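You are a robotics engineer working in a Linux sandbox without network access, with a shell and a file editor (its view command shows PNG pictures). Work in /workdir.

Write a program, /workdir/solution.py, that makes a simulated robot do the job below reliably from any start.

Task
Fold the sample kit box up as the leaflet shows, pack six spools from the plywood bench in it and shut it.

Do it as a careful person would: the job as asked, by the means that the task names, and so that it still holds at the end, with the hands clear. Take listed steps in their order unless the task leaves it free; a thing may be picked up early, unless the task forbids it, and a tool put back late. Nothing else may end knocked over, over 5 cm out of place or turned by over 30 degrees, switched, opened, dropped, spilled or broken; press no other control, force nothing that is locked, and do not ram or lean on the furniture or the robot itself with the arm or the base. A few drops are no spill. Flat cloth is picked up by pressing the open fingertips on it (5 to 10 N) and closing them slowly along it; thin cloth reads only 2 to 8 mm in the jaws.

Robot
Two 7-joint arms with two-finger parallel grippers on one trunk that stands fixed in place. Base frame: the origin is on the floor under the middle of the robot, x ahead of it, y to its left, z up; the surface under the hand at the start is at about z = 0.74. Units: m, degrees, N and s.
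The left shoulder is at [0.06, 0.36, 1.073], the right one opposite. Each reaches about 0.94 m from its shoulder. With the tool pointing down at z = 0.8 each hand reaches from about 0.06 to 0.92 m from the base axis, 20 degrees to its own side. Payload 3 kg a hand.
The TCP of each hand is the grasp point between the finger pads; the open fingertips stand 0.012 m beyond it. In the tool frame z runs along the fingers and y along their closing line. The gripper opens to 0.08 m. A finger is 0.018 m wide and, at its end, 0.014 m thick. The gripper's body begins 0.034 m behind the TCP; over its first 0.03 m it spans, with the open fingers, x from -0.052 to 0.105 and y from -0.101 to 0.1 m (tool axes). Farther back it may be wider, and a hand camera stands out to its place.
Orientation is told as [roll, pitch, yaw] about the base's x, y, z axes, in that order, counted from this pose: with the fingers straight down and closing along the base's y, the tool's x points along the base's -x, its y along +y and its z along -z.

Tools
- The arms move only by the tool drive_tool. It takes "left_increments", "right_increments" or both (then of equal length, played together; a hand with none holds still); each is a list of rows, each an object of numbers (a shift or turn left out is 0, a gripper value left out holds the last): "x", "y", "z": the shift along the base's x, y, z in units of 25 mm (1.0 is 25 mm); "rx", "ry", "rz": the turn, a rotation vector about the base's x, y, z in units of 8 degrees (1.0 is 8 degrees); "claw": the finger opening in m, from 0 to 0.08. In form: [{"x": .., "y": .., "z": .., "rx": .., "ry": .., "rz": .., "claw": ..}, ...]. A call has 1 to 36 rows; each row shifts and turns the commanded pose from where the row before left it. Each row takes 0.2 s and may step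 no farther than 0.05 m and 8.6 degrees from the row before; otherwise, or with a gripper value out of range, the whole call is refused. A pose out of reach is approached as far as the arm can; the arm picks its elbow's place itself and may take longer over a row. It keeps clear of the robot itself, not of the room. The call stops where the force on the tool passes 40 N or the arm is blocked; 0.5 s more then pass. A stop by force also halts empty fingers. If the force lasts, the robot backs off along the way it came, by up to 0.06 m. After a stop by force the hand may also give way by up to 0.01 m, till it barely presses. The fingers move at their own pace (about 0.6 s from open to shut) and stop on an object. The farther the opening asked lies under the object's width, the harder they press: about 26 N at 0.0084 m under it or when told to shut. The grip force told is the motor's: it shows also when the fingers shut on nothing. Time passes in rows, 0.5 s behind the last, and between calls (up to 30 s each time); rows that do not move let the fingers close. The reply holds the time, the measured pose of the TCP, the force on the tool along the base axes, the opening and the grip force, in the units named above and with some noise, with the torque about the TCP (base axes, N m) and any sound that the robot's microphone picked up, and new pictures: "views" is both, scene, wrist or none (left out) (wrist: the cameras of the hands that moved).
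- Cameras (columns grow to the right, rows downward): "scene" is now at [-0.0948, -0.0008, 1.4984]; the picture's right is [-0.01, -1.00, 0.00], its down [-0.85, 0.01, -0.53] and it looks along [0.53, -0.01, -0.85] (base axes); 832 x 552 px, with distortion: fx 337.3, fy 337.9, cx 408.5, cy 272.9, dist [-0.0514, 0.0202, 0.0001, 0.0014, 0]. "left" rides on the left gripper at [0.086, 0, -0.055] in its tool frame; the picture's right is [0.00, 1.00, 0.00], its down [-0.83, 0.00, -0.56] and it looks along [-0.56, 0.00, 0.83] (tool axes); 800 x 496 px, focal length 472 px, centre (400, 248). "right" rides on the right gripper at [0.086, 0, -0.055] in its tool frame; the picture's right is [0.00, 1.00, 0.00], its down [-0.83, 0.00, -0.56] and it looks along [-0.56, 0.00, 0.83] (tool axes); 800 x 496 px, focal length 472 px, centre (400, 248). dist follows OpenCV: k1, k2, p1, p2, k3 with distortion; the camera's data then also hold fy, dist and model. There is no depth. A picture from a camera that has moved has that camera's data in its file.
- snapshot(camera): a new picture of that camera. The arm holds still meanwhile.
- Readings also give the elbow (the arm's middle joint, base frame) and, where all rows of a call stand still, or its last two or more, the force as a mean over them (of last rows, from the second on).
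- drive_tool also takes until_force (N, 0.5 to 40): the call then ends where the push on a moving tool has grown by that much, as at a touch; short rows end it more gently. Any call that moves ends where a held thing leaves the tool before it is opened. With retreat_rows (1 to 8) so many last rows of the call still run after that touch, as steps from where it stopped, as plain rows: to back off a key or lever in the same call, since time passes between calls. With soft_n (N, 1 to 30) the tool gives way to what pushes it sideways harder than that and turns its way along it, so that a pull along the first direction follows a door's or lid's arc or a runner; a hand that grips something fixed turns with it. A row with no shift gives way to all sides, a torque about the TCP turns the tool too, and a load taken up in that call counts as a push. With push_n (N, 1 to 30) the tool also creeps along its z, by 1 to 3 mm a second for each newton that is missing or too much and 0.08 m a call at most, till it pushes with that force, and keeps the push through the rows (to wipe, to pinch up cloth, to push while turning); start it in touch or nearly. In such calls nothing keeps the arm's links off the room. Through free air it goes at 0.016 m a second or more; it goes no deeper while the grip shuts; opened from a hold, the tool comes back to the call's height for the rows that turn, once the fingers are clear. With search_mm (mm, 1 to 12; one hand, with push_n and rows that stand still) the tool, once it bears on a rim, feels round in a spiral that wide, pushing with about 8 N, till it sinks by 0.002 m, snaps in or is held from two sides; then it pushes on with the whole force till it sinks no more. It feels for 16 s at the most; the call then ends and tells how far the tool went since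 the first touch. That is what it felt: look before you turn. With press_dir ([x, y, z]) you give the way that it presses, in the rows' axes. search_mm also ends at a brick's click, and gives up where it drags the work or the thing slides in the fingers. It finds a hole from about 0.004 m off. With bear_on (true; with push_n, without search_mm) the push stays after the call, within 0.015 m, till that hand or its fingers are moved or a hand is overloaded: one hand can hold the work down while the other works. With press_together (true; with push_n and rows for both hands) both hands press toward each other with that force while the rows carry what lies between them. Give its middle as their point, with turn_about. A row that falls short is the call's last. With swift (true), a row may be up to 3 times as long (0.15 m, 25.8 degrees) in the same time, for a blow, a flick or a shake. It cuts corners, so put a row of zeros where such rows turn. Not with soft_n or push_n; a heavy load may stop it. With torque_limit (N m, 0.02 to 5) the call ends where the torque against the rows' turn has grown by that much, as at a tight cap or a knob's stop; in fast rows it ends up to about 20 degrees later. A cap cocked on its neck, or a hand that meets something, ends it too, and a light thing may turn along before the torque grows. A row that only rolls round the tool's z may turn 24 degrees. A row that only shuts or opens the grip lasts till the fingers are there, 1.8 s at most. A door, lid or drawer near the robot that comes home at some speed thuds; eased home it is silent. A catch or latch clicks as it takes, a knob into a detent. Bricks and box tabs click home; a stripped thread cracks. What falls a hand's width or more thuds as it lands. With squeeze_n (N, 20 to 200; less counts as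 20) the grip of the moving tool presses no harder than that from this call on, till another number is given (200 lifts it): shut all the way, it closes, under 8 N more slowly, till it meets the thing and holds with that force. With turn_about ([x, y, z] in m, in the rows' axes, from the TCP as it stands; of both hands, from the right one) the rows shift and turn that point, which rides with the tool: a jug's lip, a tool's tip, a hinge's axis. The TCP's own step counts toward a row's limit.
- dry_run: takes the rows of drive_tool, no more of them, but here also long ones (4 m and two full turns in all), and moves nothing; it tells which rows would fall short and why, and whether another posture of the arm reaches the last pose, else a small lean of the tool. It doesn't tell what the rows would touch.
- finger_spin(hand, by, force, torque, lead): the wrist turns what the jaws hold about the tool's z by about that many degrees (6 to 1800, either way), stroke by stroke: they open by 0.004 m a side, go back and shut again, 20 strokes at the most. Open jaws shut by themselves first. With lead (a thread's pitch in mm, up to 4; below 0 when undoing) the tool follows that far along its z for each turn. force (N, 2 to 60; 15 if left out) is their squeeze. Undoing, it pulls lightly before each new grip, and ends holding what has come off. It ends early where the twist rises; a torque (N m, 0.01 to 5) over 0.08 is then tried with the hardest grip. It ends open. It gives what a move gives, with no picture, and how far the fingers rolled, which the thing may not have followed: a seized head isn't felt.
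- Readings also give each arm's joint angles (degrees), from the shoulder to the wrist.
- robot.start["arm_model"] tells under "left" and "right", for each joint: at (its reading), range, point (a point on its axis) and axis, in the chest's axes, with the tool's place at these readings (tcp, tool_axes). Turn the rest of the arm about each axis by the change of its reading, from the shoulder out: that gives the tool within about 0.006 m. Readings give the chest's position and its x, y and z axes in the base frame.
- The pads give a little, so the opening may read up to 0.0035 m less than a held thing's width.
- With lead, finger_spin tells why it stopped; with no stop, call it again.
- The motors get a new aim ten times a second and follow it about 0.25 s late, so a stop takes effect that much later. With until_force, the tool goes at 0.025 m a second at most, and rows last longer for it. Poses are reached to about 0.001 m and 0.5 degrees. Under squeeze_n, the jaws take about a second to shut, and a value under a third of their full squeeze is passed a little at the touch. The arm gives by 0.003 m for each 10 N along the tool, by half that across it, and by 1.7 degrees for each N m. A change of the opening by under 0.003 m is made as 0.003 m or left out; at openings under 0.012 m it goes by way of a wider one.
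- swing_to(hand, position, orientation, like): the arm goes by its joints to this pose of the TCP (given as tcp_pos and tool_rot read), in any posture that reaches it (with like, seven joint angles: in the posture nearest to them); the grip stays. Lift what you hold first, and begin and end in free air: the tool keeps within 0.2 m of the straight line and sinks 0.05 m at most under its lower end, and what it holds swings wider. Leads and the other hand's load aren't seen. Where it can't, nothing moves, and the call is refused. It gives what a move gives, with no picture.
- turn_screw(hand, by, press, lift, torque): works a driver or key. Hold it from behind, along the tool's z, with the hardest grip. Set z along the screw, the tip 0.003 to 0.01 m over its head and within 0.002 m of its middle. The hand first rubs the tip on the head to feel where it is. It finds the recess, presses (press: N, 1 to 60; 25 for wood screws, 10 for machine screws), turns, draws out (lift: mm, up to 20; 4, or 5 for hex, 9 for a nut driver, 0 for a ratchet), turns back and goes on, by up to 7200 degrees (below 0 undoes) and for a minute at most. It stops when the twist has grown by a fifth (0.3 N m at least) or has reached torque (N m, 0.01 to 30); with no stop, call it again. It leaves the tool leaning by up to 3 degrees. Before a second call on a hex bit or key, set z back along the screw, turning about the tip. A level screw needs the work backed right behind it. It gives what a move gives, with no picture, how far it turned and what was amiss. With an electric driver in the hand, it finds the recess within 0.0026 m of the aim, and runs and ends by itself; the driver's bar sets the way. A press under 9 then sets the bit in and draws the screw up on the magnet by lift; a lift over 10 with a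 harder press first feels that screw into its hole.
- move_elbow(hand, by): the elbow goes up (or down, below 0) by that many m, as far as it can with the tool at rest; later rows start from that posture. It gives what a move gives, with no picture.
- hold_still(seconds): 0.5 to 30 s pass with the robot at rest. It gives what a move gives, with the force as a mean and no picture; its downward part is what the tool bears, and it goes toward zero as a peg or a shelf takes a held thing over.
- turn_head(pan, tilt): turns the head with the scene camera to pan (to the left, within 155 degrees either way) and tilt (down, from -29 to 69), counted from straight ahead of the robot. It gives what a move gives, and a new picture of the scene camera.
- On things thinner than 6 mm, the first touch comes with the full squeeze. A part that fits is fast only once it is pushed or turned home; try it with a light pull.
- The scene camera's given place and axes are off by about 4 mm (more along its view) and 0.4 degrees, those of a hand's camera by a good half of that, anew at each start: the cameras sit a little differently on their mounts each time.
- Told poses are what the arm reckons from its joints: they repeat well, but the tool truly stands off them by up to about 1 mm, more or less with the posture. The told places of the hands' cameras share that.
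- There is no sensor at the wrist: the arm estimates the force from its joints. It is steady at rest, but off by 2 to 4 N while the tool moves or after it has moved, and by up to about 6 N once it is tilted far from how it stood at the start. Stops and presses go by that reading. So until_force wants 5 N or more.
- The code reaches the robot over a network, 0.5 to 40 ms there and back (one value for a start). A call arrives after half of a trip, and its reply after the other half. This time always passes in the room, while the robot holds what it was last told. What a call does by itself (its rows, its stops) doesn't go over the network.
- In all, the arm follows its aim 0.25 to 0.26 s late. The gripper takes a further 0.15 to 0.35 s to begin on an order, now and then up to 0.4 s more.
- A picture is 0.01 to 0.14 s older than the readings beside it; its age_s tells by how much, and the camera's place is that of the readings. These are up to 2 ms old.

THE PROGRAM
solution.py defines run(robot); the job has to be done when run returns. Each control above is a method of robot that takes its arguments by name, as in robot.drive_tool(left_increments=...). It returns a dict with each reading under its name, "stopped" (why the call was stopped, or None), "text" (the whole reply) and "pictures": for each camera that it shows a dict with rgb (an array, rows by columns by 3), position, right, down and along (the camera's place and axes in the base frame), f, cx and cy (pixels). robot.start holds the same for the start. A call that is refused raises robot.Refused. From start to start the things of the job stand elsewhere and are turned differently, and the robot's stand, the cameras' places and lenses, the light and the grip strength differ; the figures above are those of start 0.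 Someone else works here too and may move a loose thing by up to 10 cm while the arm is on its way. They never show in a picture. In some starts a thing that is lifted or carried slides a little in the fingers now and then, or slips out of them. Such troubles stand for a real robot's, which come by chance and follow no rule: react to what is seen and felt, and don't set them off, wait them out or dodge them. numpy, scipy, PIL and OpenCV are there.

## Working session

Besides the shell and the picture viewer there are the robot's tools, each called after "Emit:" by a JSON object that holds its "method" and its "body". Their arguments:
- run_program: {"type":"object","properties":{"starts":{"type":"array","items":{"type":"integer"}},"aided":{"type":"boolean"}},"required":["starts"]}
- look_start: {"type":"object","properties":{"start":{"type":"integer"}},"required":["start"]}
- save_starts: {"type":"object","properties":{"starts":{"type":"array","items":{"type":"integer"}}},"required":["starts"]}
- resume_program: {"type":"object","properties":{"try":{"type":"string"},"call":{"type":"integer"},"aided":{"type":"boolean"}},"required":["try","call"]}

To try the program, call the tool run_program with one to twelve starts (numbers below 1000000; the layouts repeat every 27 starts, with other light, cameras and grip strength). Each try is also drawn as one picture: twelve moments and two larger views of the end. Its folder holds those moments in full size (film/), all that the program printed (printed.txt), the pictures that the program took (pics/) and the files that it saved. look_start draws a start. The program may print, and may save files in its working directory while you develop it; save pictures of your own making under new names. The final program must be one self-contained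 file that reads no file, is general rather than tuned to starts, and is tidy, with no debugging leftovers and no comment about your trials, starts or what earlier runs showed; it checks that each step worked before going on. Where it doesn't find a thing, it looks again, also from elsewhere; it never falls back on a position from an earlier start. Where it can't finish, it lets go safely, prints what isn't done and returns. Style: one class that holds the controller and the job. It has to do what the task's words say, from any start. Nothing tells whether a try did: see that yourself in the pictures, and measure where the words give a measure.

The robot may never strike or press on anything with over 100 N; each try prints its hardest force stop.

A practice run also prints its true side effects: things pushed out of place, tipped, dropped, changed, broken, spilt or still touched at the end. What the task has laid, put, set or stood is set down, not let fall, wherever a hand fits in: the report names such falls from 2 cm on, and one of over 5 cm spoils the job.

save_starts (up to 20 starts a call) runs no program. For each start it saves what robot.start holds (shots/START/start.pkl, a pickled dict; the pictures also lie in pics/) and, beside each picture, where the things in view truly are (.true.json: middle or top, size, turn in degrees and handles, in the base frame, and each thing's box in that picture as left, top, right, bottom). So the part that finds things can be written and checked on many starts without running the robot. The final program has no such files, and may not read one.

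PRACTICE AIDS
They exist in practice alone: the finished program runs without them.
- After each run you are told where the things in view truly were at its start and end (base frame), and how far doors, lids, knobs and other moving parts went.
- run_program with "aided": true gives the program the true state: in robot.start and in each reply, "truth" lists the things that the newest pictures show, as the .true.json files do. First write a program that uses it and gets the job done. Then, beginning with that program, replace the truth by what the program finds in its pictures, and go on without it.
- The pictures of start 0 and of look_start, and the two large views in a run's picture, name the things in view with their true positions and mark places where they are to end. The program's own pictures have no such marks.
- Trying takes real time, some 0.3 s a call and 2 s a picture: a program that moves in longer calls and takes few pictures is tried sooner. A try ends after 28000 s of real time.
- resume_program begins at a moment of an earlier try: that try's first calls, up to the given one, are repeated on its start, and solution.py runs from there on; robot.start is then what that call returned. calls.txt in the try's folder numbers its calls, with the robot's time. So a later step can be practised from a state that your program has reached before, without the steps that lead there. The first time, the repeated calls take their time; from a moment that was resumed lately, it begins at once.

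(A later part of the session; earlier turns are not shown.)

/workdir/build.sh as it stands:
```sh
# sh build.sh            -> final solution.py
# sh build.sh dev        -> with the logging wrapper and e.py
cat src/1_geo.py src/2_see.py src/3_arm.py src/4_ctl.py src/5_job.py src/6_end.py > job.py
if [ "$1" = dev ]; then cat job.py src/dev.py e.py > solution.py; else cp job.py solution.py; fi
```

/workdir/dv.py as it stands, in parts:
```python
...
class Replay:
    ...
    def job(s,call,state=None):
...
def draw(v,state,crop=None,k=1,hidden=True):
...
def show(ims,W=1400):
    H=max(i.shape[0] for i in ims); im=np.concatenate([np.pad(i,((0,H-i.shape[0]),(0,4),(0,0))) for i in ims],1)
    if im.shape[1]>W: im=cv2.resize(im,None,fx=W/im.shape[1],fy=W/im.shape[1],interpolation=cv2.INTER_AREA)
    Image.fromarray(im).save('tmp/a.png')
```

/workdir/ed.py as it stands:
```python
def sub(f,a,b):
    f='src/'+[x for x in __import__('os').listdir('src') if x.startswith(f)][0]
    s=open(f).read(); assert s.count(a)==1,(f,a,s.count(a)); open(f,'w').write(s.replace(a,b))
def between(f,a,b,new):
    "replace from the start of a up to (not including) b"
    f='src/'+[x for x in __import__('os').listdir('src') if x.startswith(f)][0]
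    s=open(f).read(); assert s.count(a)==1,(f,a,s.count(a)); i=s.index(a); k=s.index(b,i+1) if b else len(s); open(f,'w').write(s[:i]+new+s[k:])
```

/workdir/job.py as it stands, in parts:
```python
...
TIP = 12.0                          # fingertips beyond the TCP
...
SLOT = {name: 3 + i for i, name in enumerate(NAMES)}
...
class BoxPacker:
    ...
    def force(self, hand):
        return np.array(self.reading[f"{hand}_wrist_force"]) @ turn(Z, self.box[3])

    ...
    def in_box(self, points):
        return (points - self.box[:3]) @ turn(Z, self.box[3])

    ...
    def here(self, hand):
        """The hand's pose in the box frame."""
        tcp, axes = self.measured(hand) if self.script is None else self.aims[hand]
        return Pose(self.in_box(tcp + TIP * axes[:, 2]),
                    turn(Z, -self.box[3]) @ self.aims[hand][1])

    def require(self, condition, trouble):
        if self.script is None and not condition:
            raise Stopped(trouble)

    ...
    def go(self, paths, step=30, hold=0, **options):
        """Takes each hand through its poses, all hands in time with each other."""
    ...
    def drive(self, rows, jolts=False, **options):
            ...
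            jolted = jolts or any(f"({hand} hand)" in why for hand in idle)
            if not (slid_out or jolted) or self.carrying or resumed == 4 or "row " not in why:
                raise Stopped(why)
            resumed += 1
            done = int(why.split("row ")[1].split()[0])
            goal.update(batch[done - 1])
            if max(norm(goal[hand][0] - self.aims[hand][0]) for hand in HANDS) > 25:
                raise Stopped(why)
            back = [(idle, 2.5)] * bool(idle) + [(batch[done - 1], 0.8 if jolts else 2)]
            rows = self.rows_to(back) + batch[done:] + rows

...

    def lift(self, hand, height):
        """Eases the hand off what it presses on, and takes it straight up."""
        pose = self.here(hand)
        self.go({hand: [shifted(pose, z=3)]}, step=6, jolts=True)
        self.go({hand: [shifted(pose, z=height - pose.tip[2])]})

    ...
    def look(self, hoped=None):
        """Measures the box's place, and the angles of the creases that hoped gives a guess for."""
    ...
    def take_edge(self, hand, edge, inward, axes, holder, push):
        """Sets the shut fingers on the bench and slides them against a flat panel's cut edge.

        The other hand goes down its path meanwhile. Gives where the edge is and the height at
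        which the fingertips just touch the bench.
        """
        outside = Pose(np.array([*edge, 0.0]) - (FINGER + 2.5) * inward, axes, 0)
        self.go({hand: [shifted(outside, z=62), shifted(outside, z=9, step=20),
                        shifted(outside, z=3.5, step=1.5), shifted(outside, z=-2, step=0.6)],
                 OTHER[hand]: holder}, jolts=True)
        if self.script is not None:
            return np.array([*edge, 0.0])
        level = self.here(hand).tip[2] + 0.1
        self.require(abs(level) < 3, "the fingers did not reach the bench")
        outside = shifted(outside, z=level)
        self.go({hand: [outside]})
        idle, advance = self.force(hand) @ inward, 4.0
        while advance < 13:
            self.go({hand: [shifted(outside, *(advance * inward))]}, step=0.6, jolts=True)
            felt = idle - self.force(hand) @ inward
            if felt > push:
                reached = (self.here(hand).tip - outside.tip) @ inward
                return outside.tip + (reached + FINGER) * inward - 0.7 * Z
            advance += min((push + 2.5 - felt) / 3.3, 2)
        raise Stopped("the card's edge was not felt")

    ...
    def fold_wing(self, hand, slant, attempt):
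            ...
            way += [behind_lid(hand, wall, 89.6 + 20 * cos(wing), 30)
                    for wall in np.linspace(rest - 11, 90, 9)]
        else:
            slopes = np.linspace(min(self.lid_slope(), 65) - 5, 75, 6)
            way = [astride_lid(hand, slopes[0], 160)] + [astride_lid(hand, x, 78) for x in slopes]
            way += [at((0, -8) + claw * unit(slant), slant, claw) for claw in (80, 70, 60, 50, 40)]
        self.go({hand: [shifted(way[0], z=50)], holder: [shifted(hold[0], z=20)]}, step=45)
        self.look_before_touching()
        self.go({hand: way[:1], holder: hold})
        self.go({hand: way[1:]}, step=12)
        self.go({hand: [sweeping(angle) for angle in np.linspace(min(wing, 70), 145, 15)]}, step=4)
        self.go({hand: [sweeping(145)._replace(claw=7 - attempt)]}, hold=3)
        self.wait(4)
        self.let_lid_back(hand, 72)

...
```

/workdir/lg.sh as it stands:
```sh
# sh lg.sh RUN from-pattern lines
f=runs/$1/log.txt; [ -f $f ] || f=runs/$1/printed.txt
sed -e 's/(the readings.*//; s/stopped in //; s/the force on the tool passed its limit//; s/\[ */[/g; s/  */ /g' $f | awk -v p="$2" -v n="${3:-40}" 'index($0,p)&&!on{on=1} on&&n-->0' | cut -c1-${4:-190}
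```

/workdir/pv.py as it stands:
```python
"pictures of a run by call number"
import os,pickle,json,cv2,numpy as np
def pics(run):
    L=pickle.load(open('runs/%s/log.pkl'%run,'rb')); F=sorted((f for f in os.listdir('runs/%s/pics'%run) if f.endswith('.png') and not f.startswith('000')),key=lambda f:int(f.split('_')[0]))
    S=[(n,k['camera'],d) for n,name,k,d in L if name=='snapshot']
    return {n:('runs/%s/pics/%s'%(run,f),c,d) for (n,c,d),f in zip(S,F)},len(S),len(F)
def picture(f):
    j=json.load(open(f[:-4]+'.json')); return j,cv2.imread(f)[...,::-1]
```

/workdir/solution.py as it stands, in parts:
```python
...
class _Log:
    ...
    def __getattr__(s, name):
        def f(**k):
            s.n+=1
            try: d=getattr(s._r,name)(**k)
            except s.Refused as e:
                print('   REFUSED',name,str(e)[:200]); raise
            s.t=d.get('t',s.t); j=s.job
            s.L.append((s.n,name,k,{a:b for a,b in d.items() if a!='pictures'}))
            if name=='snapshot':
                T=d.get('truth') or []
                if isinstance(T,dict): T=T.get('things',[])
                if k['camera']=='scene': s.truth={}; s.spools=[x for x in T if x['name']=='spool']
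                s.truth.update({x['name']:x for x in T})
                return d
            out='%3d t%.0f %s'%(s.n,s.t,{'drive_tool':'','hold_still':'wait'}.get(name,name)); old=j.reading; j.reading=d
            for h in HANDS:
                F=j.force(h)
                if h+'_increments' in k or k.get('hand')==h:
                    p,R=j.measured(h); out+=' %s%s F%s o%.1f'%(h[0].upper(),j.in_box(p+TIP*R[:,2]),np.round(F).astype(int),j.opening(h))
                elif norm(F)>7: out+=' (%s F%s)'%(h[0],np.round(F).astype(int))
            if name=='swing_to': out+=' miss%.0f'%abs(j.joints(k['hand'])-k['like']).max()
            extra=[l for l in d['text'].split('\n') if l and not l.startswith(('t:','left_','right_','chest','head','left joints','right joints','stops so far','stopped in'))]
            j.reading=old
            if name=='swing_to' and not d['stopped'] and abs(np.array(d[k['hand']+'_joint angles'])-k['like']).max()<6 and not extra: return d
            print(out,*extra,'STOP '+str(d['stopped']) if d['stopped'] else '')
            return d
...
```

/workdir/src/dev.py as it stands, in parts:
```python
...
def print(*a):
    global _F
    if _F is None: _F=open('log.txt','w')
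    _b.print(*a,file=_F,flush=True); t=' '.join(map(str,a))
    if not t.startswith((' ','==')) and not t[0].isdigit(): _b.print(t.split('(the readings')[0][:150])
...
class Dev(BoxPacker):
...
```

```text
start 117: the program ran to its end; ended at 877 s after 476 calls; force stops 1, the hardest at 40 N; side effects: none; picture: runs/061_start117/film.png
truly, at the start (base frame, m): sample kit box middle [0.446, -0.106, 0.741], turned -87.0 degrees; spool middle [0.459, -0.312, 0.752], turned 70.0 degrees; sample kit box inside top [0.448, -0.105, 0.743], turned -87.0 degrees; spool middle [0.385, 0.148, 0.752], turned -99.0 degrees; spool middle [0.352, -0.283, 0.752], turned -38.0 degrees; spool middle [0.339, -0.371, 0.752], turned 16.0 degrees; spool middle [0.309, 0.127, 0.752], turned -68.0 degrees; spool middle [0.507, 0.129, 0.752], turned -32.0 degrees; sample kit box left back ear middle [0.533, 0.014, 0.741], turned to 0.0 degrees (shut 90.0, open 0.0); sample kit box right side middle [0.452, -0.221, 0.741], turned to 0.0 degrees (shut 90.0, open 0.0); sample kit box left side middle [0.44, 0.01, 0.741], turned to 0.0 degrees (shut 90.0, open 0.0); sample kit box left lid wing middle [0.624, 0.009, 0.741], turned to 0.0 degrees (shut 90.0, open 0.0); sample kit box right back ear middle [0.544, -0.216, 0.741], turned to 0.0 degrees (shut 90.0, open 0.0); sample kit box right front ear middle [0.356, -0.226, 0.741], turned to -0.0 degrees (shut 90.0, open 0.0); sample kit box left front ear middle [0.345, 0.005, 0.741], turned to -0.0 degrees (shut 90.0, open 0.0); sample kit box back wall middle [0.539, -0.101, 0.741], turned to -0.0 degrees (shut 90.0, open 0.0)
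truly, at the end (base frame, m): sample kit box middle [0.409, -0.076, 0.741], turned -92.0 degrees; sample kit box inside top [0.411, -0.076, 0.743], turned -92.0 degrees; sample kit box left side middle [0.412, 0.018, 0.763], turned to 89.6 degrees (shut 90.0, open 0.0); sample kit box left lid wing middle [0.416, 0.011, 0.765], turned to 95.7 degrees (shut 90.0, open 0.0); sample kit box right side middle [0.406, -0.17, 0.763], turned to 89.9 degrees (shut 90.0, open 0.0); sample kit box right lid wing middle [0.411, -0.164, 0.765], turned to 98.2 degrees (shut 90.0, open 0.0); sample kit box right back ear middle [0.475, -0.148, 0.763], turned to 89.4 degrees (shut 90.0, open 0.0); sample kit box lid middle [0.416, -0.077, 0.782], turned to 95.0 degrees (shut 90.0, open 0.0); sample kit box back wall middle [0.481, -0.079, 0.763], turned to 87.5 degrees (shut 90.0, open 0.0); sample kit box wall top middle [0.34, -0.074, 0.784], turned to 91.4 degrees (shut 90.0, open 0.0); sample kit box lid flap middle [0.349, -0.074, 0.761], turned to 84.5 degrees (shut 90.0, open 0.0); sample kit box inner wall middle [0.344, -0.074, 0.763], turned to 87.7 degrees (shut 90.0, open 0.0); sample kit box front wall middle [0.337, -0.074, 0.763], turned to 89.3 degrees (shut 90.0, open 0.0)
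truly, parts that move: sample kit box left back ear turns from 90 (shut) to 0 (open) degrees: 0 at the start, -12.8 to 150 on the way, 89.3 at the end; sample kit box right side turns from 90 (shut) to 0 (open) degrees: 0 at the start, 0 to 149.9 on the way, 89.9 at the end; sample kit box left side turns from 90 (shut) to 0 (open) degrees: 0 at the start, 0 to 146.4 on the way, 89.6 at the end; sample kit box left lid wing turns from 90 (shut) to 0 (open) degrees: 0 at the start, 0 to 163.2 on the way, 95.7 at the end; sample kit box right back ear turns from 90 (shut) to 0 (open) degrees: 0 at the start, -20.5 to 149.8 on the way, 89.4 at the end; sample kit box right front ear turns from 90 (shut) to 0 (open) degrees: -0 at the start, -42.6 to 149.4 on the way, 89.5 at the end; sample kit box left front ear turns from 90 (shut) to 0 (open) degrees: -0 at the start, -27.9 to 150.1 on the way, 89.5 at the end; sample kit box back wall turns from 90 (shut) to 0 (open) degrees: -0 at the start, -0.4 to 90.6 on the way, 87.5 at the end
The box is folded, packed and shut.
end call 476 t876 cpu90

start 118: the program ran to its end; ended at 800 s after 440 calls; force stops 2, the hardest at 40 N; side effects: none; picture: runs/061_start118/film.png
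truly, at the start (base frame, m): sample kit box middle [0.421, -0.043, 0.741], turned -98.0 degrees; spool middle [0.414, -0.298, 0.752], turned 62.0 degrees; sample kit box inside top [0.423, -0.043, 0.743], turned -98.0 degrees; spool middle [0.343, 0.151, 0.752], turned -67.0 degrees; spool middle [0.285, -0.249, 0.752], turned -32.0 degrees; spool middle [0.453, 0.137, 0.752], turned -75.0 degrees; spool middle [0.348, -0.398, 0.752], turned 5.0 degrees; spool middle [0.44, 0.22, 0.752], turned -93.0 degrees; sample kit box right back ear middle [0.496, -0.171, 0.741], turned to 0.0 degrees (shut 90.0, open 0.0); sample kit box right lid wing middle [0.588, -0.174, 0.741], turned to 0.0 degrees (shut 90.0, open 0.0); sample kit box right side middle [0.404, -0.157, 0.741], turned to 0.0 degrees (shut 90.0, open 0.0); sample kit box lid middle [0.601, -0.069, 0.741], turned to 0.0 degrees (shut 90.0, open 0.0); sample kit box back wall middle [0.514, -0.056, 0.741], turned to -0.0 degrees (shut 90.0, open 0.0); sample kit box lid flap middle [0.683, -0.082, 0.741], turned to 0.0 degrees (shut 90.0, open 0.0); sample kit box left back ear middle [0.53, 0.058, 0.741], turned to 0.0 degrees (shut 90.0, open 0.0); sample kit box right front ear middle [0.31, -0.143, 0.741], turned to -0.0 degrees (shut 90.0, open 0.0)
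truly, at the end (base frame, m): sample kit box middle [0.41, -0.045, 0.741], turned -99.0 degrees; sample kit box inside top [0.411, -0.046, 0.743], turned -99.0 degrees; sample kit box left side middle [0.424, 0.048, 0.763], turned to 89.6 degrees (shut 90.0, open 0.0); sample kit box left lid wing middle [0.428, 0.042, 0.765], turned to 91.0 degrees (shut 90.0, open 0.0); sample kit box right back ear middle [0.467, -0.124, 0.763], turned to 89.3 degrees (shut 90.0, open 0.0); sample kit box right lid wing middle [0.401, -0.134, 0.765], turned to 93.2 degrees (shut 90.0, open 0.0); sample kit box right side middle [0.396, -0.138, 0.763], turned to 89.6 degrees (shut 90.0, open 0.0); sample kit box lid middle [0.417, -0.046, 0.781], turned to 95.4 degrees (shut 90.0, open 0.0); sample kit box back wall middle [0.481, -0.056, 0.763], turned to 87.3 degrees (shut 90.0, open 0.0); sample kit box wall top middle [0.342, -0.035, 0.784], turned to 91.3 degrees (shut 90.0, open 0.0); sample kit box inner wall middle [0.346, -0.036, 0.763], turned to 87.8 degrees (shut 90.0, open 0.0); sample kit box lid flap middle [0.35, -0.036, 0.761], turned to 84.1 degrees (shut 90.0, open 0.0); sample kit box front wall middle [0.339, -0.035, 0.763], turned to 89.3 degrees (shut 90.0, open 0.0)
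truly, parts that move: sample kit box right back ear turns from 90 (shut) to 0 (open) degrees: 0 at the start, -12.9 to 149.4 on the way, 89.3 at the end; sample kit box right lid wing turns from 90 (shut) to 0 (open) degrees: 0 at the start, 0 to 162.6 on the way, 93.2 at the end; sample kit box right side turns from 90 (shut) to 0 (open) degrees: 0 at the start, 0 to 146.6 on the way, 89.6 at the end; sample kit box lid turns from 90 (shut) to 0 (open) degrees: 0 at the start, -0.4 to 95.4 on the way, 95.4 at the end; sample kit box back wall turns from 90 (shut) to 0 (open) degrees: -0 at the start, -1.1 to 90.6 on the way, 87.3 at the end; sample kit box lid flap turns from 90 (shut) to 0 (open) degrees: 0 at the start, 0 to 113.5 on the way, 84.1 at the end; sample kit box left back ear turns from 90 (shut) to 0 (open) degrees: 0 at the start, -34.9 to 150.1 on the way, 89.3 at the end; sample kit box right front ear turns from 90 (shut) to 0 (open) degrees: -0 at the start, -28.1 to 149.7 on the way, 89.5 at the end
The box is folded, packed and shut.
end call 440 t800 cpu73

start 119: the program ran to its end; ended at 800 s after 426 calls; force stops 2, the hardest at 40 N; side effects: none; picture: runs/061_start119/film.png
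truly, at the start (base frame, m): sample kit box middle [0.38, -0.089, 0.741], turned -79.0 degrees; spool middle [0.323, -0.329, 0.752], turned -16.0 degrees; sample kit box inside top [0.381, -0.088, 0.743], turned -79.0 degrees; spool middle [0.505, 0.114, 0.752], turned -91.0 degrees; spool middle [0.409, 0.124, 0.752], turned -16.0 degrees; spool middle [0.415, -0.452, 0.752], turned 4.0 degrees; spool middle [0.282, 0.12, 0.752], turned -99.0 degrees; spool middle [0.479, -0.369, 0.752], turned 42.0 degrees; sample kit box left back ear middle [0.448, 0.042, 0.741], turned to 0.0 degrees (shut 90.0, open 0.0); sample kit box left lid wing middle [0.54, 0.05, 0.741], turned to 0.0 degrees (shut 90.0, open 0.0); sample kit box left side middle [0.357, 0.025, 0.741], turned to 0.0 degrees (shut 90.0, open 0.0); sample kit box back wall middle [0.471, -0.071, 0.741], turned to -0.0 degrees (shut 90.0, open 0.0); sample kit box lid middle [0.557, -0.054, 0.741], turned to 0.0 degrees (shut 90.0, open 0.0); sample kit box lid flap middle [0.639, -0.038, 0.741], turned to 0.0 degrees (shut 90.0, open 0.0); sample kit box left front ear middle [0.264, 0.006, 0.741], turned to -0.0 degrees (shut 90.0, open 0.0); sample kit box right lid wing middle [0.58, -0.157, 0.741], turned to 0.0 degrees (shut 90.0, open 0.0)
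truly, at the end (base frame, m): sample kit box middle [0.38, -0.091, 0.741], turned -77.0 degrees; sample kit box inside top [0.382, -0.09, 0.743], turned -77.0 degrees; sample kit box right side middle [0.401, -0.182, 0.763], turned to 89.5 degrees (shut 90.0, open 0.0); sample kit box left back ear middle [0.432, -0.008, 0.763], turned to 89.3 degrees (shut 90.0, open 0.0); sample kit box right lid wing middle [0.404, -0.175, 0.766], turned to 98.0 degrees (shut 90.0, open 0.0); sample kit box left lid wing middle [0.366, -0.003, 0.766], turned to 94.2 degrees (shut 90.0, open 0.0); sample kit box left side middle [0.36, 0.001, 0.763], turned to 89.5 degrees (shut 90.0, open 0.0); sample kit box back wall middle [0.451, -0.075, 0.763], turned to 87.3 degrees (shut 90.0, open 0.0); sample kit box lid middle [0.387, -0.089, 0.782], turned to 95.0 degrees (shut 90.0, open 0.0); sample kit box wall top middle [0.314, -0.105, 0.784], turned to 91.0 degrees (shut 90.0, open 0.0); sample kit box lid flap middle [0.322, -0.104, 0.762], turned to 84.5 degrees (shut 90.0, open 0.0); sample kit box inner wall middle [0.317, -0.105, 0.763], turned to 88.1 degrees (shut 90.0, open 0.0); sample kit box front wall middle [0.31, -0.106, 0.763], turned to 89.3 degrees (shut 90.0, open 0.0); box leaflet middle [0.784, -0.102, 0.873], turned -90.0 degrees
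truly, parts that move: sample kit box left back ear turns from 90 (shut) to 0 (open) degrees: 0 at the start, -20.6 to 149.2 on the way, 89.3 at the end; sample kit box left lid wing turns from 90 (shut) to 0 (open) degrees: 0 at the start, 0 to 163.2 on the way, 94.2 at the end; sample kit box left side turns from 90 (shut) to 0 (open) degrees: 0 at the start, 0 to 150.2 on the way, 89.5 at the end; sample kit box back wall turns from 90 (shut) to 0 (open) degrees: -0 at the start, -0.7 to 90.6 on the way, 87.3 at the end; sample kit box lid turns from 90 (shut) to 0 (open) degrees: 0 at the start, -0.4 to 95 on the way, 95 at the end; sample kit box lid flap turns from 90 (shut) to 0 (open) degrees: 0 at the start, 0 to 108.6 on the way, 84.5 at the end; sample kit box left front ear turns from 90 (shut) to 0 (open) degrees: -0 at the start, -43.3 to 149.9 on the way, 89.5 at the end; sample kit box right lid wing turns from 90 (shut) to 0 (open) degrees: 0 at the start, 0 to 167.8 on the way, 98 at the end
The box is folded, packed and shut.
end call 426 t800 cpu82
```

```bash
cd /workdir && mkdir -p tmp/good061 && cp -r src solution.py job.py tmp/good061/ && cat tmp/last.py && PYTHONPATH=.:$PYTHONPATH python3 tmp/last.py $(for s in 108 109 110 111 112 113 114 115 116 117 118 119; do echo 061_start$s; done); for s in 108 109 110 111 112 113 114 115 116 117 118 119; do echo "--- $s: $(grep -c '^  raise_back' runs/061_start$s/log.txt) raise, $(grep -c '^  fold_side' runs/061_start$s/log.txt) side, $(grep -c '^  fold_ears' runs/061_start$s/log.txt) ears, $(grep -c '^  roll_front' runs/061_start$s/log.txt) front, $(grep -c '^  fold_wing' runs/061_start$s/log.txt) wing, $(grep -c '^  fold_flap' runs/061_start$s/log.txt) flap, $(grep -c '^  move_spool' runs/061_start$s/log.txt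) spool, $(grep -c '^  shut_lid' runs/061_start$s/log.txt) shut, $(grep -c 'BAD' runs/061_start$s/log.txt) bad"; grep "STOP" runs/061_start$s/log.txt | grep "40 N\|blocked" | sed -e 's/(the readings.*//; s/stopped in //; s/the force on the tool passed its limit//; s/\[ */[/g; s/  */ /g' | cut -c1-160; done
```

```text
import sys,re,pickle,cv2,numpy as np
from pv import *
I=[]
for run in sys.argv[1:]:
    txt=open('runs/%s/log.txt'%run).read()
    c=int(re.search(r'== shutting the lid \(call (\d+)',txt)[1])
    P=pics(run)[0]
    n=max(k for k in P if k<=c and P[k][1]=='scene')
    st=pickle.load(open('runs/%s/state_%d.pkl'%(run,c),'rb'))
    j,im=picture(P[n][0]); im=im[...,::-1]
    p=st['box'][:3]/1000+(0,0,.03)-np.array(j['position']); x=j['cx']+j['f']*(p@j['right'])/(p@j['along']); y=j['cy']+j['f']*(p@j['down'])/(p@j['along'])
    x,y=int(x),int(y); im=cv2.resize(im[y-55:y+45,x-65:x+65],(390,300),interpolation=cv2.INTER_CUBIC); cv2.putText(im,run,(3,14),0,0.5,(0,255,255)); I.append(im)
I+=[I[0]*0]*(-len(I)%4)
cv2.imwrite('tmp/a.png',np.vstack([np.hstack(I[i:i+4]) for i in range(0,len(I),4)]))
--- 108: 1 raise, 2 side, 2 ears, 1 front, 2 wing, 1 flap, 6 spool, 1 shut, 0 bad
144 t260 L[50.9 7.9 6.7] F[-2 4 4] o29.7 R[-181.2 -50.1 0.2] F[-2 0 1] o8.8 STOP row 21 (right hand): at 40 N 
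--- 109: 1 raise, 2 side, 2 ears, 1 front, 2 wing, 1 flap, 7 spool, 1 shut, 0 bad
--- 110: 1 raise, 2 side, 2 ears, 2 front, 2 wing, 1 flap, 6 spool, 1 shut, 1 bad
--- 111: 1 raise, 2 side, 2 ears, 1 front, 2 wing, 1 flap, 6 spool, 1 shut, 0 bad
147 t245 L[51. 7.5 7.1] F[1 0 1] o30.0 R[-180.7 -49.6 -0.6] F[-1 1 -1] o9.8 STOP row 22 (right hand): at 40 N 
148 t246 L[50.9 7.4 7.1] F[1 -1 -1] o30.0 R[-180.3 -50. -0.6] F[-2 0 -1] o3.1 STOP row 1 (right hand): at 40 N 
--- 112: 1 raise, 2 side, 2 ears, 1 front, 2 wing, 1 flap, 7 spool, 1 shut, 0 bad
146 t252 R[-180.4 -50.1 0.9] F[0 -1 -1] o9.7 STOP row 6 (right hand): at 40 N 
148 t255 R[-178. -49.6 -0.3] F[2 -1 -1] o0.0 STOP row 4 (right hand): at 40 N 
--- 113: 1 raise, 2 side, 2 ears, 1 front, 2 wing, 1 flap, 6 spool, 1 shut, 0 bad
 62 t91 R[0.2 -151.8 1.8] F[0 -1 2] o9.9 STOP row 7 (right hand): at 40 N 
--- 114: 1 raise, 2 side, 2 ears, 1 front, 2 wing, 1 flap, 7 spool, 1 shut, 0 bad
 57 t86 L[0.6 49.7 4.7] F[4 -1 0] o49.4 R[0.5 -153.9 0.2] F[0 0 0] o3.0 STOP row 21 (right hand): at 40 N 
139 t251 L[50.9 8.4 6.8] F[0 0 2] o30.0 R[-180.6 -49.5 -0.3] F[1 0 0] o0.0 STOP row 22 (right hand): at 40 N 
--- 115: 1 raise, 2 side, 2 ears, 1 front, 2 wing, 1 flap, 9 spool, 1 shut, 0 bad
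134 t244 L[50.6 7.6 6.8] F[1 1 1] o29.4 R[-181.1 -49.1 -0.5] F[0 2 2] o9.8 STOP row 21 (right hand): at 40 N 
--- 116: 1 raise, 2 side, 2 ears, 1 front, 2 wing, 1 flap, 6 spool, 1 shut, 0 bad
--- 117: 1 raise, 2 side, 2 ears, 1 front, 3 wing, 1 flap, 6 spool, 1 shut, 0 bad
144 t252 L[-181.7 50.2 -0.3] F[-2 0 2] o9.9 R[50.6 -8.3 6.8] F[2 1 -1] o29.7 STOP row 20 (left hand): at 40 N 
--- 118: 1 raise, 2 side, 2 ears, 1 front, 2 wing, 1 flap, 6 spool, 1 shut, 0 bad
 61 t87 L[0.6 50.5 4.7] F[0 1 3] o49.7 R[0.4 -154. -0.2] F[-1 -1 0] o5.7 STOP row 20 (right hand): at 40 N 
 64 t93 R[0.8 -150.2 -0.4] F[-1 2 0] o0.1 STOP row 7 (right hand): at 40 N 
--- 119: 1 raise, 2 side, 2 ears, 1 front, 2 wing, 1 flap, 6 spool, 1 shut, 0 bad
 32 t37 L[-0.3 151.6 0.4] F[1 2 0] o0.0 STOP row 6 (left hand): at 40 N 
 61 t90 R[-0.1 -151.3 0.1] F[0 0 -1] o8.7 STOP row 7 (right hand): at 40 N 
```

View /workdir/tmp/a.png

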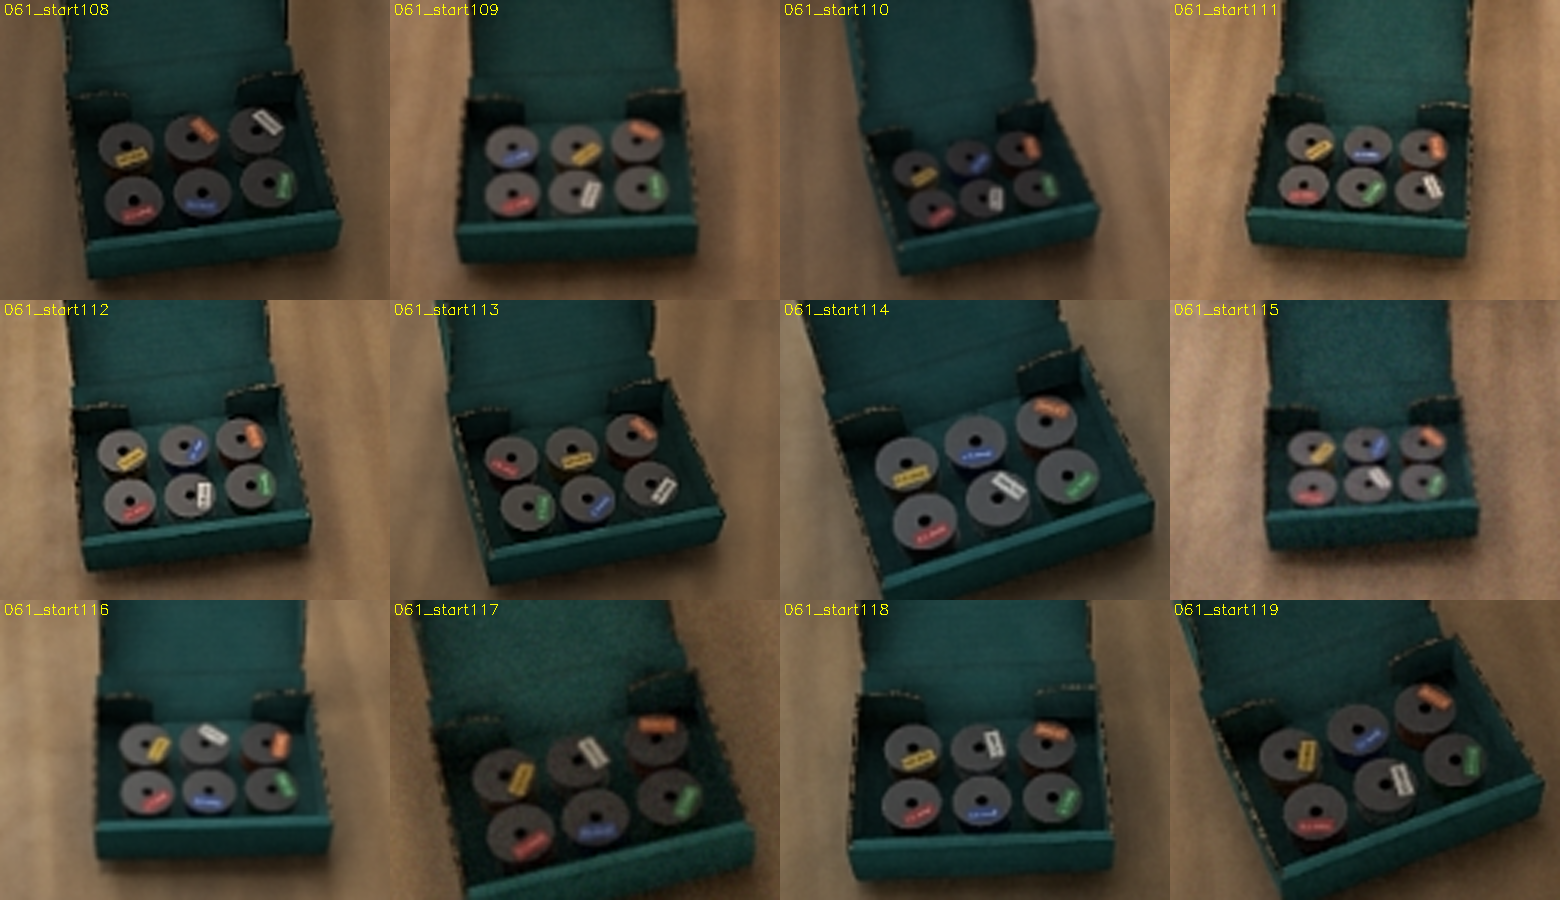

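```bash
cd /workdir && sh lg.sh 061_start117 "== raising" 100 150 | awk '/== packing/{exit} {print}' | tail -n +16; grep -n "BAD" -B3 -A3 runs/061_start110/log.txt | cut -c1-170
```

```text
== folding the lid's right wing (call 199, t350)
 fold_wing['right', 30, 0] merits[10, 25]
202 t362 L[-30.4 12. 85.7] F[-1 -1 1] o69.6 R[199.5 -171. 110.5] F[1 0 -3] o29.7 
 fit@205 ok 325/380 [453.3 -106.7 740.9 2.4]
206 t367 L[-30.1 11.5 3. ] F[-5 2 17] o69.6 R[198.8 -171.1 59.8] F[2 1 -4] o29.7 
207 t372 (l F[-4 2 17]) R[95.6 -109.5 96.2] F[4 0 -6] o29.4 
208 t378 R[66. -74.3 96.9] F[2 -1 -5] o16.8 STOP row 25 (right hand): the held thing left the tool; the commanded pose is now the measured one
209 t379 L[-28.8 12.1 3.5] F[-1 0 1] o69.6 STOP row 2 (right hand): the held thing left the tool; the commanded pose is now the measured one
210 t380 R[66.1 -73.8 96.8] F[2 -1 -6] o13.5 STOP row 1 (right hand): the held thing left the tool; the commanded pose is now the measured one
211 t381 L[-28.5 12.3 3.8] F[-1 0 -1] o69.6 
212 t382 R[66.3 -74.3 96.7] F[2 -1 -6] o16.8 
213 t383 L[-28.6 12. 3. ] F[-2 4 16] o69.6 
214 t384 (l F[-1 4 16]) R[65.7 -73.6 96.8] F[3 -6 -2] o16.8 
215 t385 (l F[-1 4 16]) R[65.1 -72.9 97.3] F[3 -5 -2] o7.9 
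216 t390 wait (l F[-1 4 16]) 
217 t395 (l F[3 3 15]) R[133.1 -72.7 119.6] F[1 -2 -5] o79.5 
218 t397 (l F[3 3 15]) R[133.3 -164.4 159.5] F[2 0 -5] o79.5 
219 t398 L[-27.2 12.5 6.2] F[-1 0 0] o69.6 
220 t399 L[-27.7 12.9 89.9] F[-1 -2 0] o69.6 
221 t401 L[27.7 247.5 238.3] F[-2 0 0] o69.6 R[5.9 -239.9 248. ] F[2 0 -5] o79.5 
228 t412 L[27.3 247.3 237.8] F[0 1 0] o79.5 R[6.5 -251.8 237.5] F[1 2 -1] o79.5 
 fit@231 ok 1032/1142 [425.4 -77.8 740.9 -1.3] BW=34(?)[53/60] LID=-1(?)[46/50] rw=79(?)[127/137]
 fold_wing['right', 40, 1] merits[25]
238 t426 L[-30.1 11.9 86. ] F[-1 0 0] o69.6 R[164.6 -160. 129.2] F[2 0 -5] o79.5 
 fit@241 ok 538/604 [424.4 -76.4 740.9 -1.2]
242 t430 L[-29.8 11.6 3.2] F[-6 3 17] o69.6 R[164.4 -160.2 79.4] F[2 0 -5] o79.5 
243 t436 (l F[-5 3 17]) R[56.9 -95.1 95.9] F[4 -1 -4] o40.3 
244 t441 R[66. -73.1 96.1] F[2 -1 -6] o14.9 STOP row 17 (right hand): the held thing left the tool; the commanded pose is now the measured one
245 t442 L[-29.5 11.3 3.2] F[-5 -1 20] o69.6 (r F[2 0 -7]) 
246 t443 (l F[-5 -1 20]) R[65.8 -72.9 96. ] F[3 -4 -6] o14.9 
247 t445 (l F[-5 -1 20]) R[65.4 -72. 96.4] F[3 -3 -6] o6.9 
248 t449 wait (l F[-5 0 20]) 
249 t454 (l F[-5 -1 20]) R[132.7 -71.5 119.1] F[2 0 -5] o79.9 
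250 t457 (l F[-3 -1 19]) R[132.8 -164.9 159.4] F[2 0 -5] o79.9 
251 t458 L[-29.5 11.8 5.2] F[-2 0 1] o69.6 
252 t459 L[-29.6 12.1 89.4] F[-2 0 -1] o69.6 
253 t461 L[41.4 249.8 237.2] F[0 -1 0] o69.6 R[50.8 -238.3 248.9] F[2 0 -5] o79.9 
260 t472 L[40.2 250.1 237.8] F[-1 -1 0] o79.5 R[51.7 -250. 237.9] F[1 1 0] o79.9 
 fit@263 ok***** 934/1099 [419.7 -73.9 740.9 -3.7] BW=46(?)[53/63] LID=0(?)[48/53] rw=99(?)[41/55]
== folding the lid's flap (call 263, t472)
 fold_flap['right', 'left'] merits[25]
270 t487 L[147.6 159.4 135. ] F[-1 0 -5] o79.5 R[-29.7 -11.8 86. ] F[0 0 0] o70.0 
 fit@273 ok 534/608 [418.3 -75.4 740.9 -3.7]
274 t491 L[147.1 159.8 105.1] F[-1 0 -4] o79.5 R[-29.5 -12. 2.8] F[-2 -2 23] o70.0 
275 t496 L[79.7 85.5 151.5] F[-1 0 -5] o2.6 (r F[-1 -1 23]) 
276 t497 R[-29.2 -11.8 5.2] F[1 0 1] o70.0 
277 t498 R[-28.7 -12.2 70. ] F[1 0 1] o70.0 
278 t501 R[105.5 64.1 250.3] F[0 1 -1] o0.0 
279 t502 R[105.3 63.7 204.5] F[1 0 0] o0.0 
280 t506 R[80.8 64.9 183. ] F[3 2 3] o39.6 
281 t508 R[77.4 64.3 175.9] F[3 0 5] o41.9 
282 t512 wait 
283 t514 R[56.6 63.5 247.9] F[2 1 -1] o79.9 
284 t520 R[-28.9 -12.1 3.2] F[0 0 22] o70.0 
285 t524 L[133.9 88.2 119.9] F[-1 -1 -5] o79.9 (r F[1 0 21]) 
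286 t526 L[133.5 164.7 160.5] F[-2 -1 -4] o79.9 (r F[0 0 23]) 
287 t527 R[-28.1 -12.6 6.3] F[0 1 0] o70.0 
288 t528 R[-27.9 -11.9 90.2] F[1 1 0] o70.0 
289 t530 L[35. 241.6 249.7] F[-1 0 -5] o79.9 R[70.4 -245.2 238.6] F[0 0 0] o70.0 
293 t539 L[35.3 254.2 238.5] F[-2 -1 -1] o79.9 R[67.8 -244.6 237.9] F[1 0 0] o79.9 
 fit@296 ok***** 868/998 [417.8 -71.8 740.9 -5.1] BW=46(?)[48/62] LID=0(?)[49/52] FLAP=59(?)[48/56]
== folding the lid's left wing (call 296, t539)
299 t547 swing_to L[28.3 243.8 243.7] F[-2 -1 -4] o79.9 miss7 
 fold_wing['left', 40, 0] merits[25]
302 t553 L[193.2 171. 114.4] F[-2 -2 -4] o30.4 R[-29.8 -12.1 85.8] F[0 1 0] o70.0 
 fit@305 ok 396/464 [416.1 -73.4 740.9 -5.1]
306 t557 L[192.7 171. 64.8] F[-1 -1 -3] o30.4 R[-29.3 -12.1 3.1] F[-2 0 23] o70.0 
307 t562 L[95. 110. 96.1] F[2 -2 -6] o30.0 (r F[-2 0 23]) 
308 t568 L[65. 73.9 96.8] F[-1 0 -7] o15.2 STOP row 25 (left hand): the held thing left the tool; the commanded pose is now the measured one
309 t569 (l F[-1 -1 -9]) R[-28.8 -12.6 3. ] F[-1 -3 28] o70.0 
310 t570 L[66. 73.8 96.6] F[0 5 -7] o14.9 (r F[-1 -4 27]) 
311 t572 L[66. 73.1 96.9] F[-1 3 -6] o7.3 (r F[-1 -4 27]) 
312 t576 wait (r F[-1 -4 27]) 
313 t581 L[133.5 72.2 119.9] F[-1 -1 -6] o79.9 (r F[0 -3 27]) 
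314 t584 L[133.3 165.1 159.8] F[-1 -2 -4] o79.9 (r F[0 -3 27]) 
315 t585 R[-28.8 -12.3 4.7] F[1 1 1] o70.0 
316 t586 R[-28.2 -12.6 89.3] F[0 1 -1] o70.0 
317 t588 L[30.3 243.9 248.7] F[0 -1 -5] o79.9 R[77.6 -241.5 238. ] F[0 0 0] o70.0 
320 t597 L[31.6 254.6 238.3] F[-1 -1 -2] o79.9 R[75.9 -242.5 238.6] F[1 1 0] o79.9 
 fit@323 ok***** 858/1003 [410.4 -77.9 740.9 -1. ] BW=46(?)[50/66] LID=0(?)[70/79] lw=97(?)[28/43]
99-147 t258  L[-176.7   50.9   -3. ] F[-6  1  0] o0.0 (r F[-3  1 19]) 
100-148 t263  L[-122.9   50.1   79.4] F[-5  1  2] o0.0 (r F[ 0  1 18]) 
101-149 t266  L[-181.5   50.7   20.4] F[ 1 -1  0] o0.0 (r F[ 0  1 18]) 
102:  fit@152 BAD***** 46/163 [ 495.  -131.4  740.9   16. ] FW=23(?)[2/10]
103-rolling the front in: the pictures do not show the box as it should be
104-153 t270  L[-182.4   61.7   70.6] F[ 2  0 -2] o9.9 (r F[ 0  1 18]) 
105-154 t274  R[76.6 -8.2 51. ] F[-2  1  0] o40.0 
```

```bash
cd /workdir && sh lg.sh 061_start110 "== rolling" 26 170; cat > tmp/t1.py <<'E'
from dv import *
import job,time
r=Replay('061_start110'); j=r.job(152)
keep=job.refine
def spy(*a):
    f=keep(*a); print(f[0][:4],f[0][SLOT['front wall']],f[3].sum(),f[2].sum(),f[3],f[2]); return f
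job.refine=spy
print(j.box)
try: j.look({'front wall':21})
except Exception as e: print(e)
j.box[SLOT['front wall']]=21
show([draw(j.views[0],j.box,(300,120,640,400),2),draw(j.views[2 if 0 else 1],j.box)])
E
PYTHONPATH=.:$PYTHONPATH python3 tmp/t1.py
```

```text
== rolling the front in (call 136, t238)
137 t242 swing_to L[69.8 239.6 237.8] F[0 1 -2] o80.1 miss6 
 roll_front['left', 0] merits[-12, 17]
139 t247 L[-182.4 50.4 79.1] F[1 0 -1] o0.0 R[50.1 -8.1 67.3] F[1 0 -1] o29.9 
 fit@142 ok 206/228 [490.4 -129.2 740.9 16.1]
143 t253 L[-181.4 49.6 -2.4] F[0 -1 0] o0.0 R[50.6 -8.1 6.1] F[-8 -1 21] o29.9 
144 t253 L[-181.4 49.7 -2.3] F[0 -1 0] o0.0 (r F[-7 -1 21]) 
145 t255 L[-178.1 50.6 -3. ] F[-2 0 0] o0.0 (r F[-6 0 21]) 
146 t257 L[-177.4 50.5 -2.9] F[-5 1 0] o0.0 (r F[-4 1 20]) 
147 t258 L[-176.7 50.9 -3. ] F[-6 1 0] o0.0 (r F[-3 1 19]) 
148 t263 L[-122.9 50.1 79.4] F[-5 1 2] o0.0 (r F[0 1 18]) 
149 t266 L[-181.5 50.7 20.4] F[1 -1 0] o0.0 (r F[0 1 18]) 
 fit@152 BAD***** 46/163 [495. -131.4 740.9 16. ] FW=23(?)[2/10]
rolling the front in: the pictures do not show the box as it should be
153 t270 L[-182.4 61.7 70.6] F[2 0 -2] o9.9 (r F[0 1 18]) 
154 t274 R[76.6 -8.2 51. ] F[-2 1 0] o40.0 
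155 t276 L[68.1 237.7 238. ] F[0 -1 -1] o9.9 R[-75.3 -241.7 238.1] F[-1 0 -2] o40.0 
158 t281 L[69.4 240.1 238.5] F[0 -1 0] o80.1 R[-69. -240.6 238.1] F[0 0 2] o80.1 
 fit@161 ok***** 1106/1198 [494.6 -135. 740.9 15.5] FW=23(?)[58/60] TOP=3(?)[5/5] IN=-0(?)[115/116]
 roll_front['left', 1] merits[9, 17]
164 t292 L[-182. 49.9 79.7] F[1 -1 -1] o0.0 R[50.3 -9.3 68.1] F[-1 1 -2] o30.4 
 fit@167 ok 156/161 [494.7 -134.2 740.9 15.4]
168 t296 L[-181. 49.8 22.4] F[1 -1 2] o0.0 R[50.7 -9. 6. ] F[-6 0 18] o30.4 
169 t303 L[-62.1 49.1 50. ] F[-2 0 6] o39.4 (r F[0 1 17]) 
170 t306 L[-61.6 49.2 40.6] F[0 2 10] o22.0 (r F[0 0 16]) 
171 t308 L[-57.4 49.5 39.3] F[-2 -2 3] o36.1 (r F[0 0 17]) 
[ 490.7 -129.7  740.9   16.2    0.     0.     0.     0.     0.     0.    86.7    0.    86.7   87.6   87.3    0.    86.4   86.6]
[ 495.3 -131.4  740.9   16. ] 22.796602193907823 41.0 161.0 [ 0.  1.  0. 18.  0.  1.  0.  0. 13.  0.  0.  4.  0.  4.  0.] [ 2. 10.  0. 27.  0.  2. 36.  0. 28.  0.  0. 43.  0. 11.  2.]
[ 555.8 -121.2  740.9    4.6] -1.6795045615277342 16.0 202.0 [0. 0. 0. 9. 0. 0. 0. 0. 3. 0. 0. 4. 0. 0. 0.] [ 1. 11.  1. 38.  0.  4. 15.  0. 50. 16.  0. 35.  8. 23.  0.]
[ 494.9 -131.4  740.9   16. ] 22.974135124287162 51.0 162.0 [ 0.  2.  0. 18.  0.  1.  6.  0. 17.  0.  0.  3.  0.  4.  0.] [ 2. 10.  0. 27.  0.  2. 36.  0. 28.  0.  0. 43.  0. 10.  4.]
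[ 494.9 -131.4  740.9   16. ] 22.974135124287162 51.0 162.0 [ 0.  2.  0. 18.  0.  1.  6.  0. 17.  0.  0.  3.  0.  4.  0.] [ 2. 10.  0. 27.  0.  2. 36.  0. 28.  0.  0. 43.  0. 10.  4.]
[ 495.  -131.4  740.9   16. ] 22.87618871465553 40.0 162.0 [ 0.  1.  0. 18.  0.  1.  1.  0. 11.  0.  0.  4.  0.  4.  0.] [ 2. 10.  0. 27.  0.  2. 36.  0. 28.  0.  0. 43.  0. 11.  3.]
[ 495.  -132.1  740.9   16.2] 0.39279340504020765 22.0 171.0 [ 0.  1.  0.  0.  0.  1.  4.  0. 12.  0.  0.  2.  0.  2.  0.] [ 2. 11.  2. 33.  0.  2. 36.  0. 28.  0.  0. 43.  0. 10.  4.]
the pictures do not show the box as it should be
```

View /workdir/tmp/a.png

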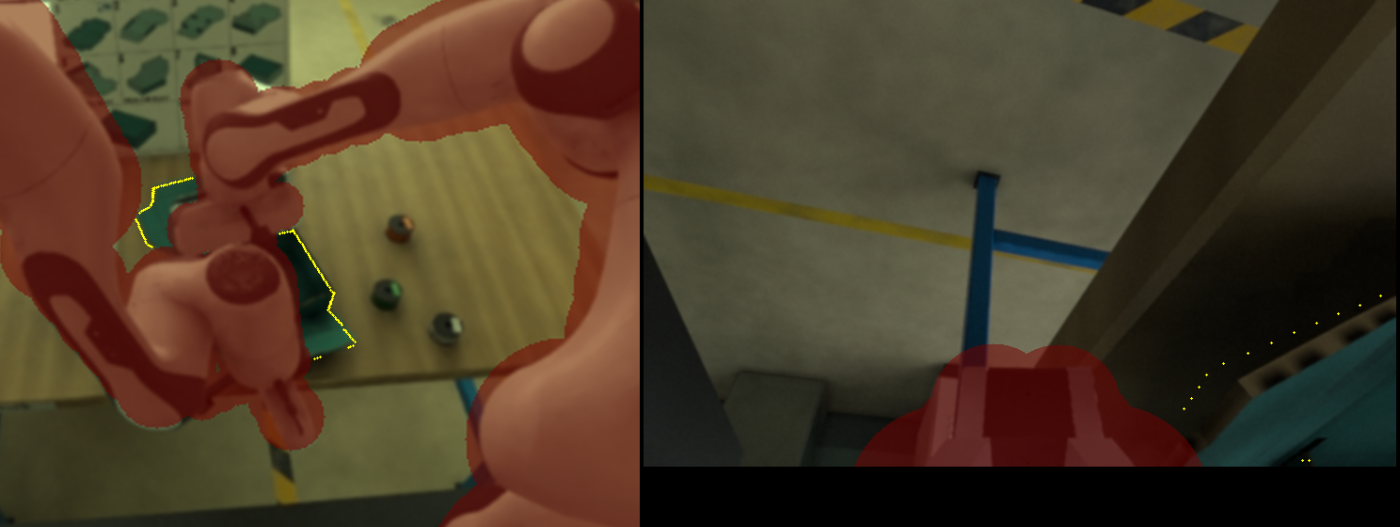

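```bash
cd /workdir && cat > tmp/e4.py <<'E'
from ed import *
sub('5','''        self.require(abs(level) < 3, "the fingers did not reach the bench")
''','''        self.require(level < 3, "the fingers did not reach the bench")
        if level < -1.5:  # the fingers have gone down past the bench's edge
            level = 0.4
''')
sub('4','''    def lift(self, hand, height):''','''    def bear_on(self, hand):
        """Has the hand keep up its push by itself, also when the other hand is stopped."""
        self.go({hand: [self.here(hand)._replace(tip=self.in_box(self.aims[hand][0] + TIP * self.aims[hand][1][:, 2]))]}, hold=2, push_n=20, bear_on=True)

    def lift(self, hand, height):''')
sub('4','''            back = [(idle, 2.5)] * bool(idle)''','''            idle = {hand: idle[hand] for hand in idle if self.force(hand)[2] < 10}
            back = [(idle, 2.5)] * bool(idle)''')
sub('5','''        self.go({hand: way[:1], holder: hold})
''','''        self.go({hand: way[:1], holder: hold})
        self.bear_on(holder)
''')
E
PYTHONPATH=.:$PYTHONPATH python3 tmp/e4.py && cat > e.py <<'E'
def run(robot):
    j=Dev(robot,'061_start117',199); j.until='flap'; j.run()
E
sh build.sh dev; sed -n 197,203p runs/061_start117/calls.txt | cut -c1-150
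```

```text
197 350.1 s snapshot
198 350.1 s snapshot
199 350.2 s snapshot
200 356.4 s swing_to
201 359.6 s swing_to
202 362.3 s drive_tool
203 362.3 s snapshot
```

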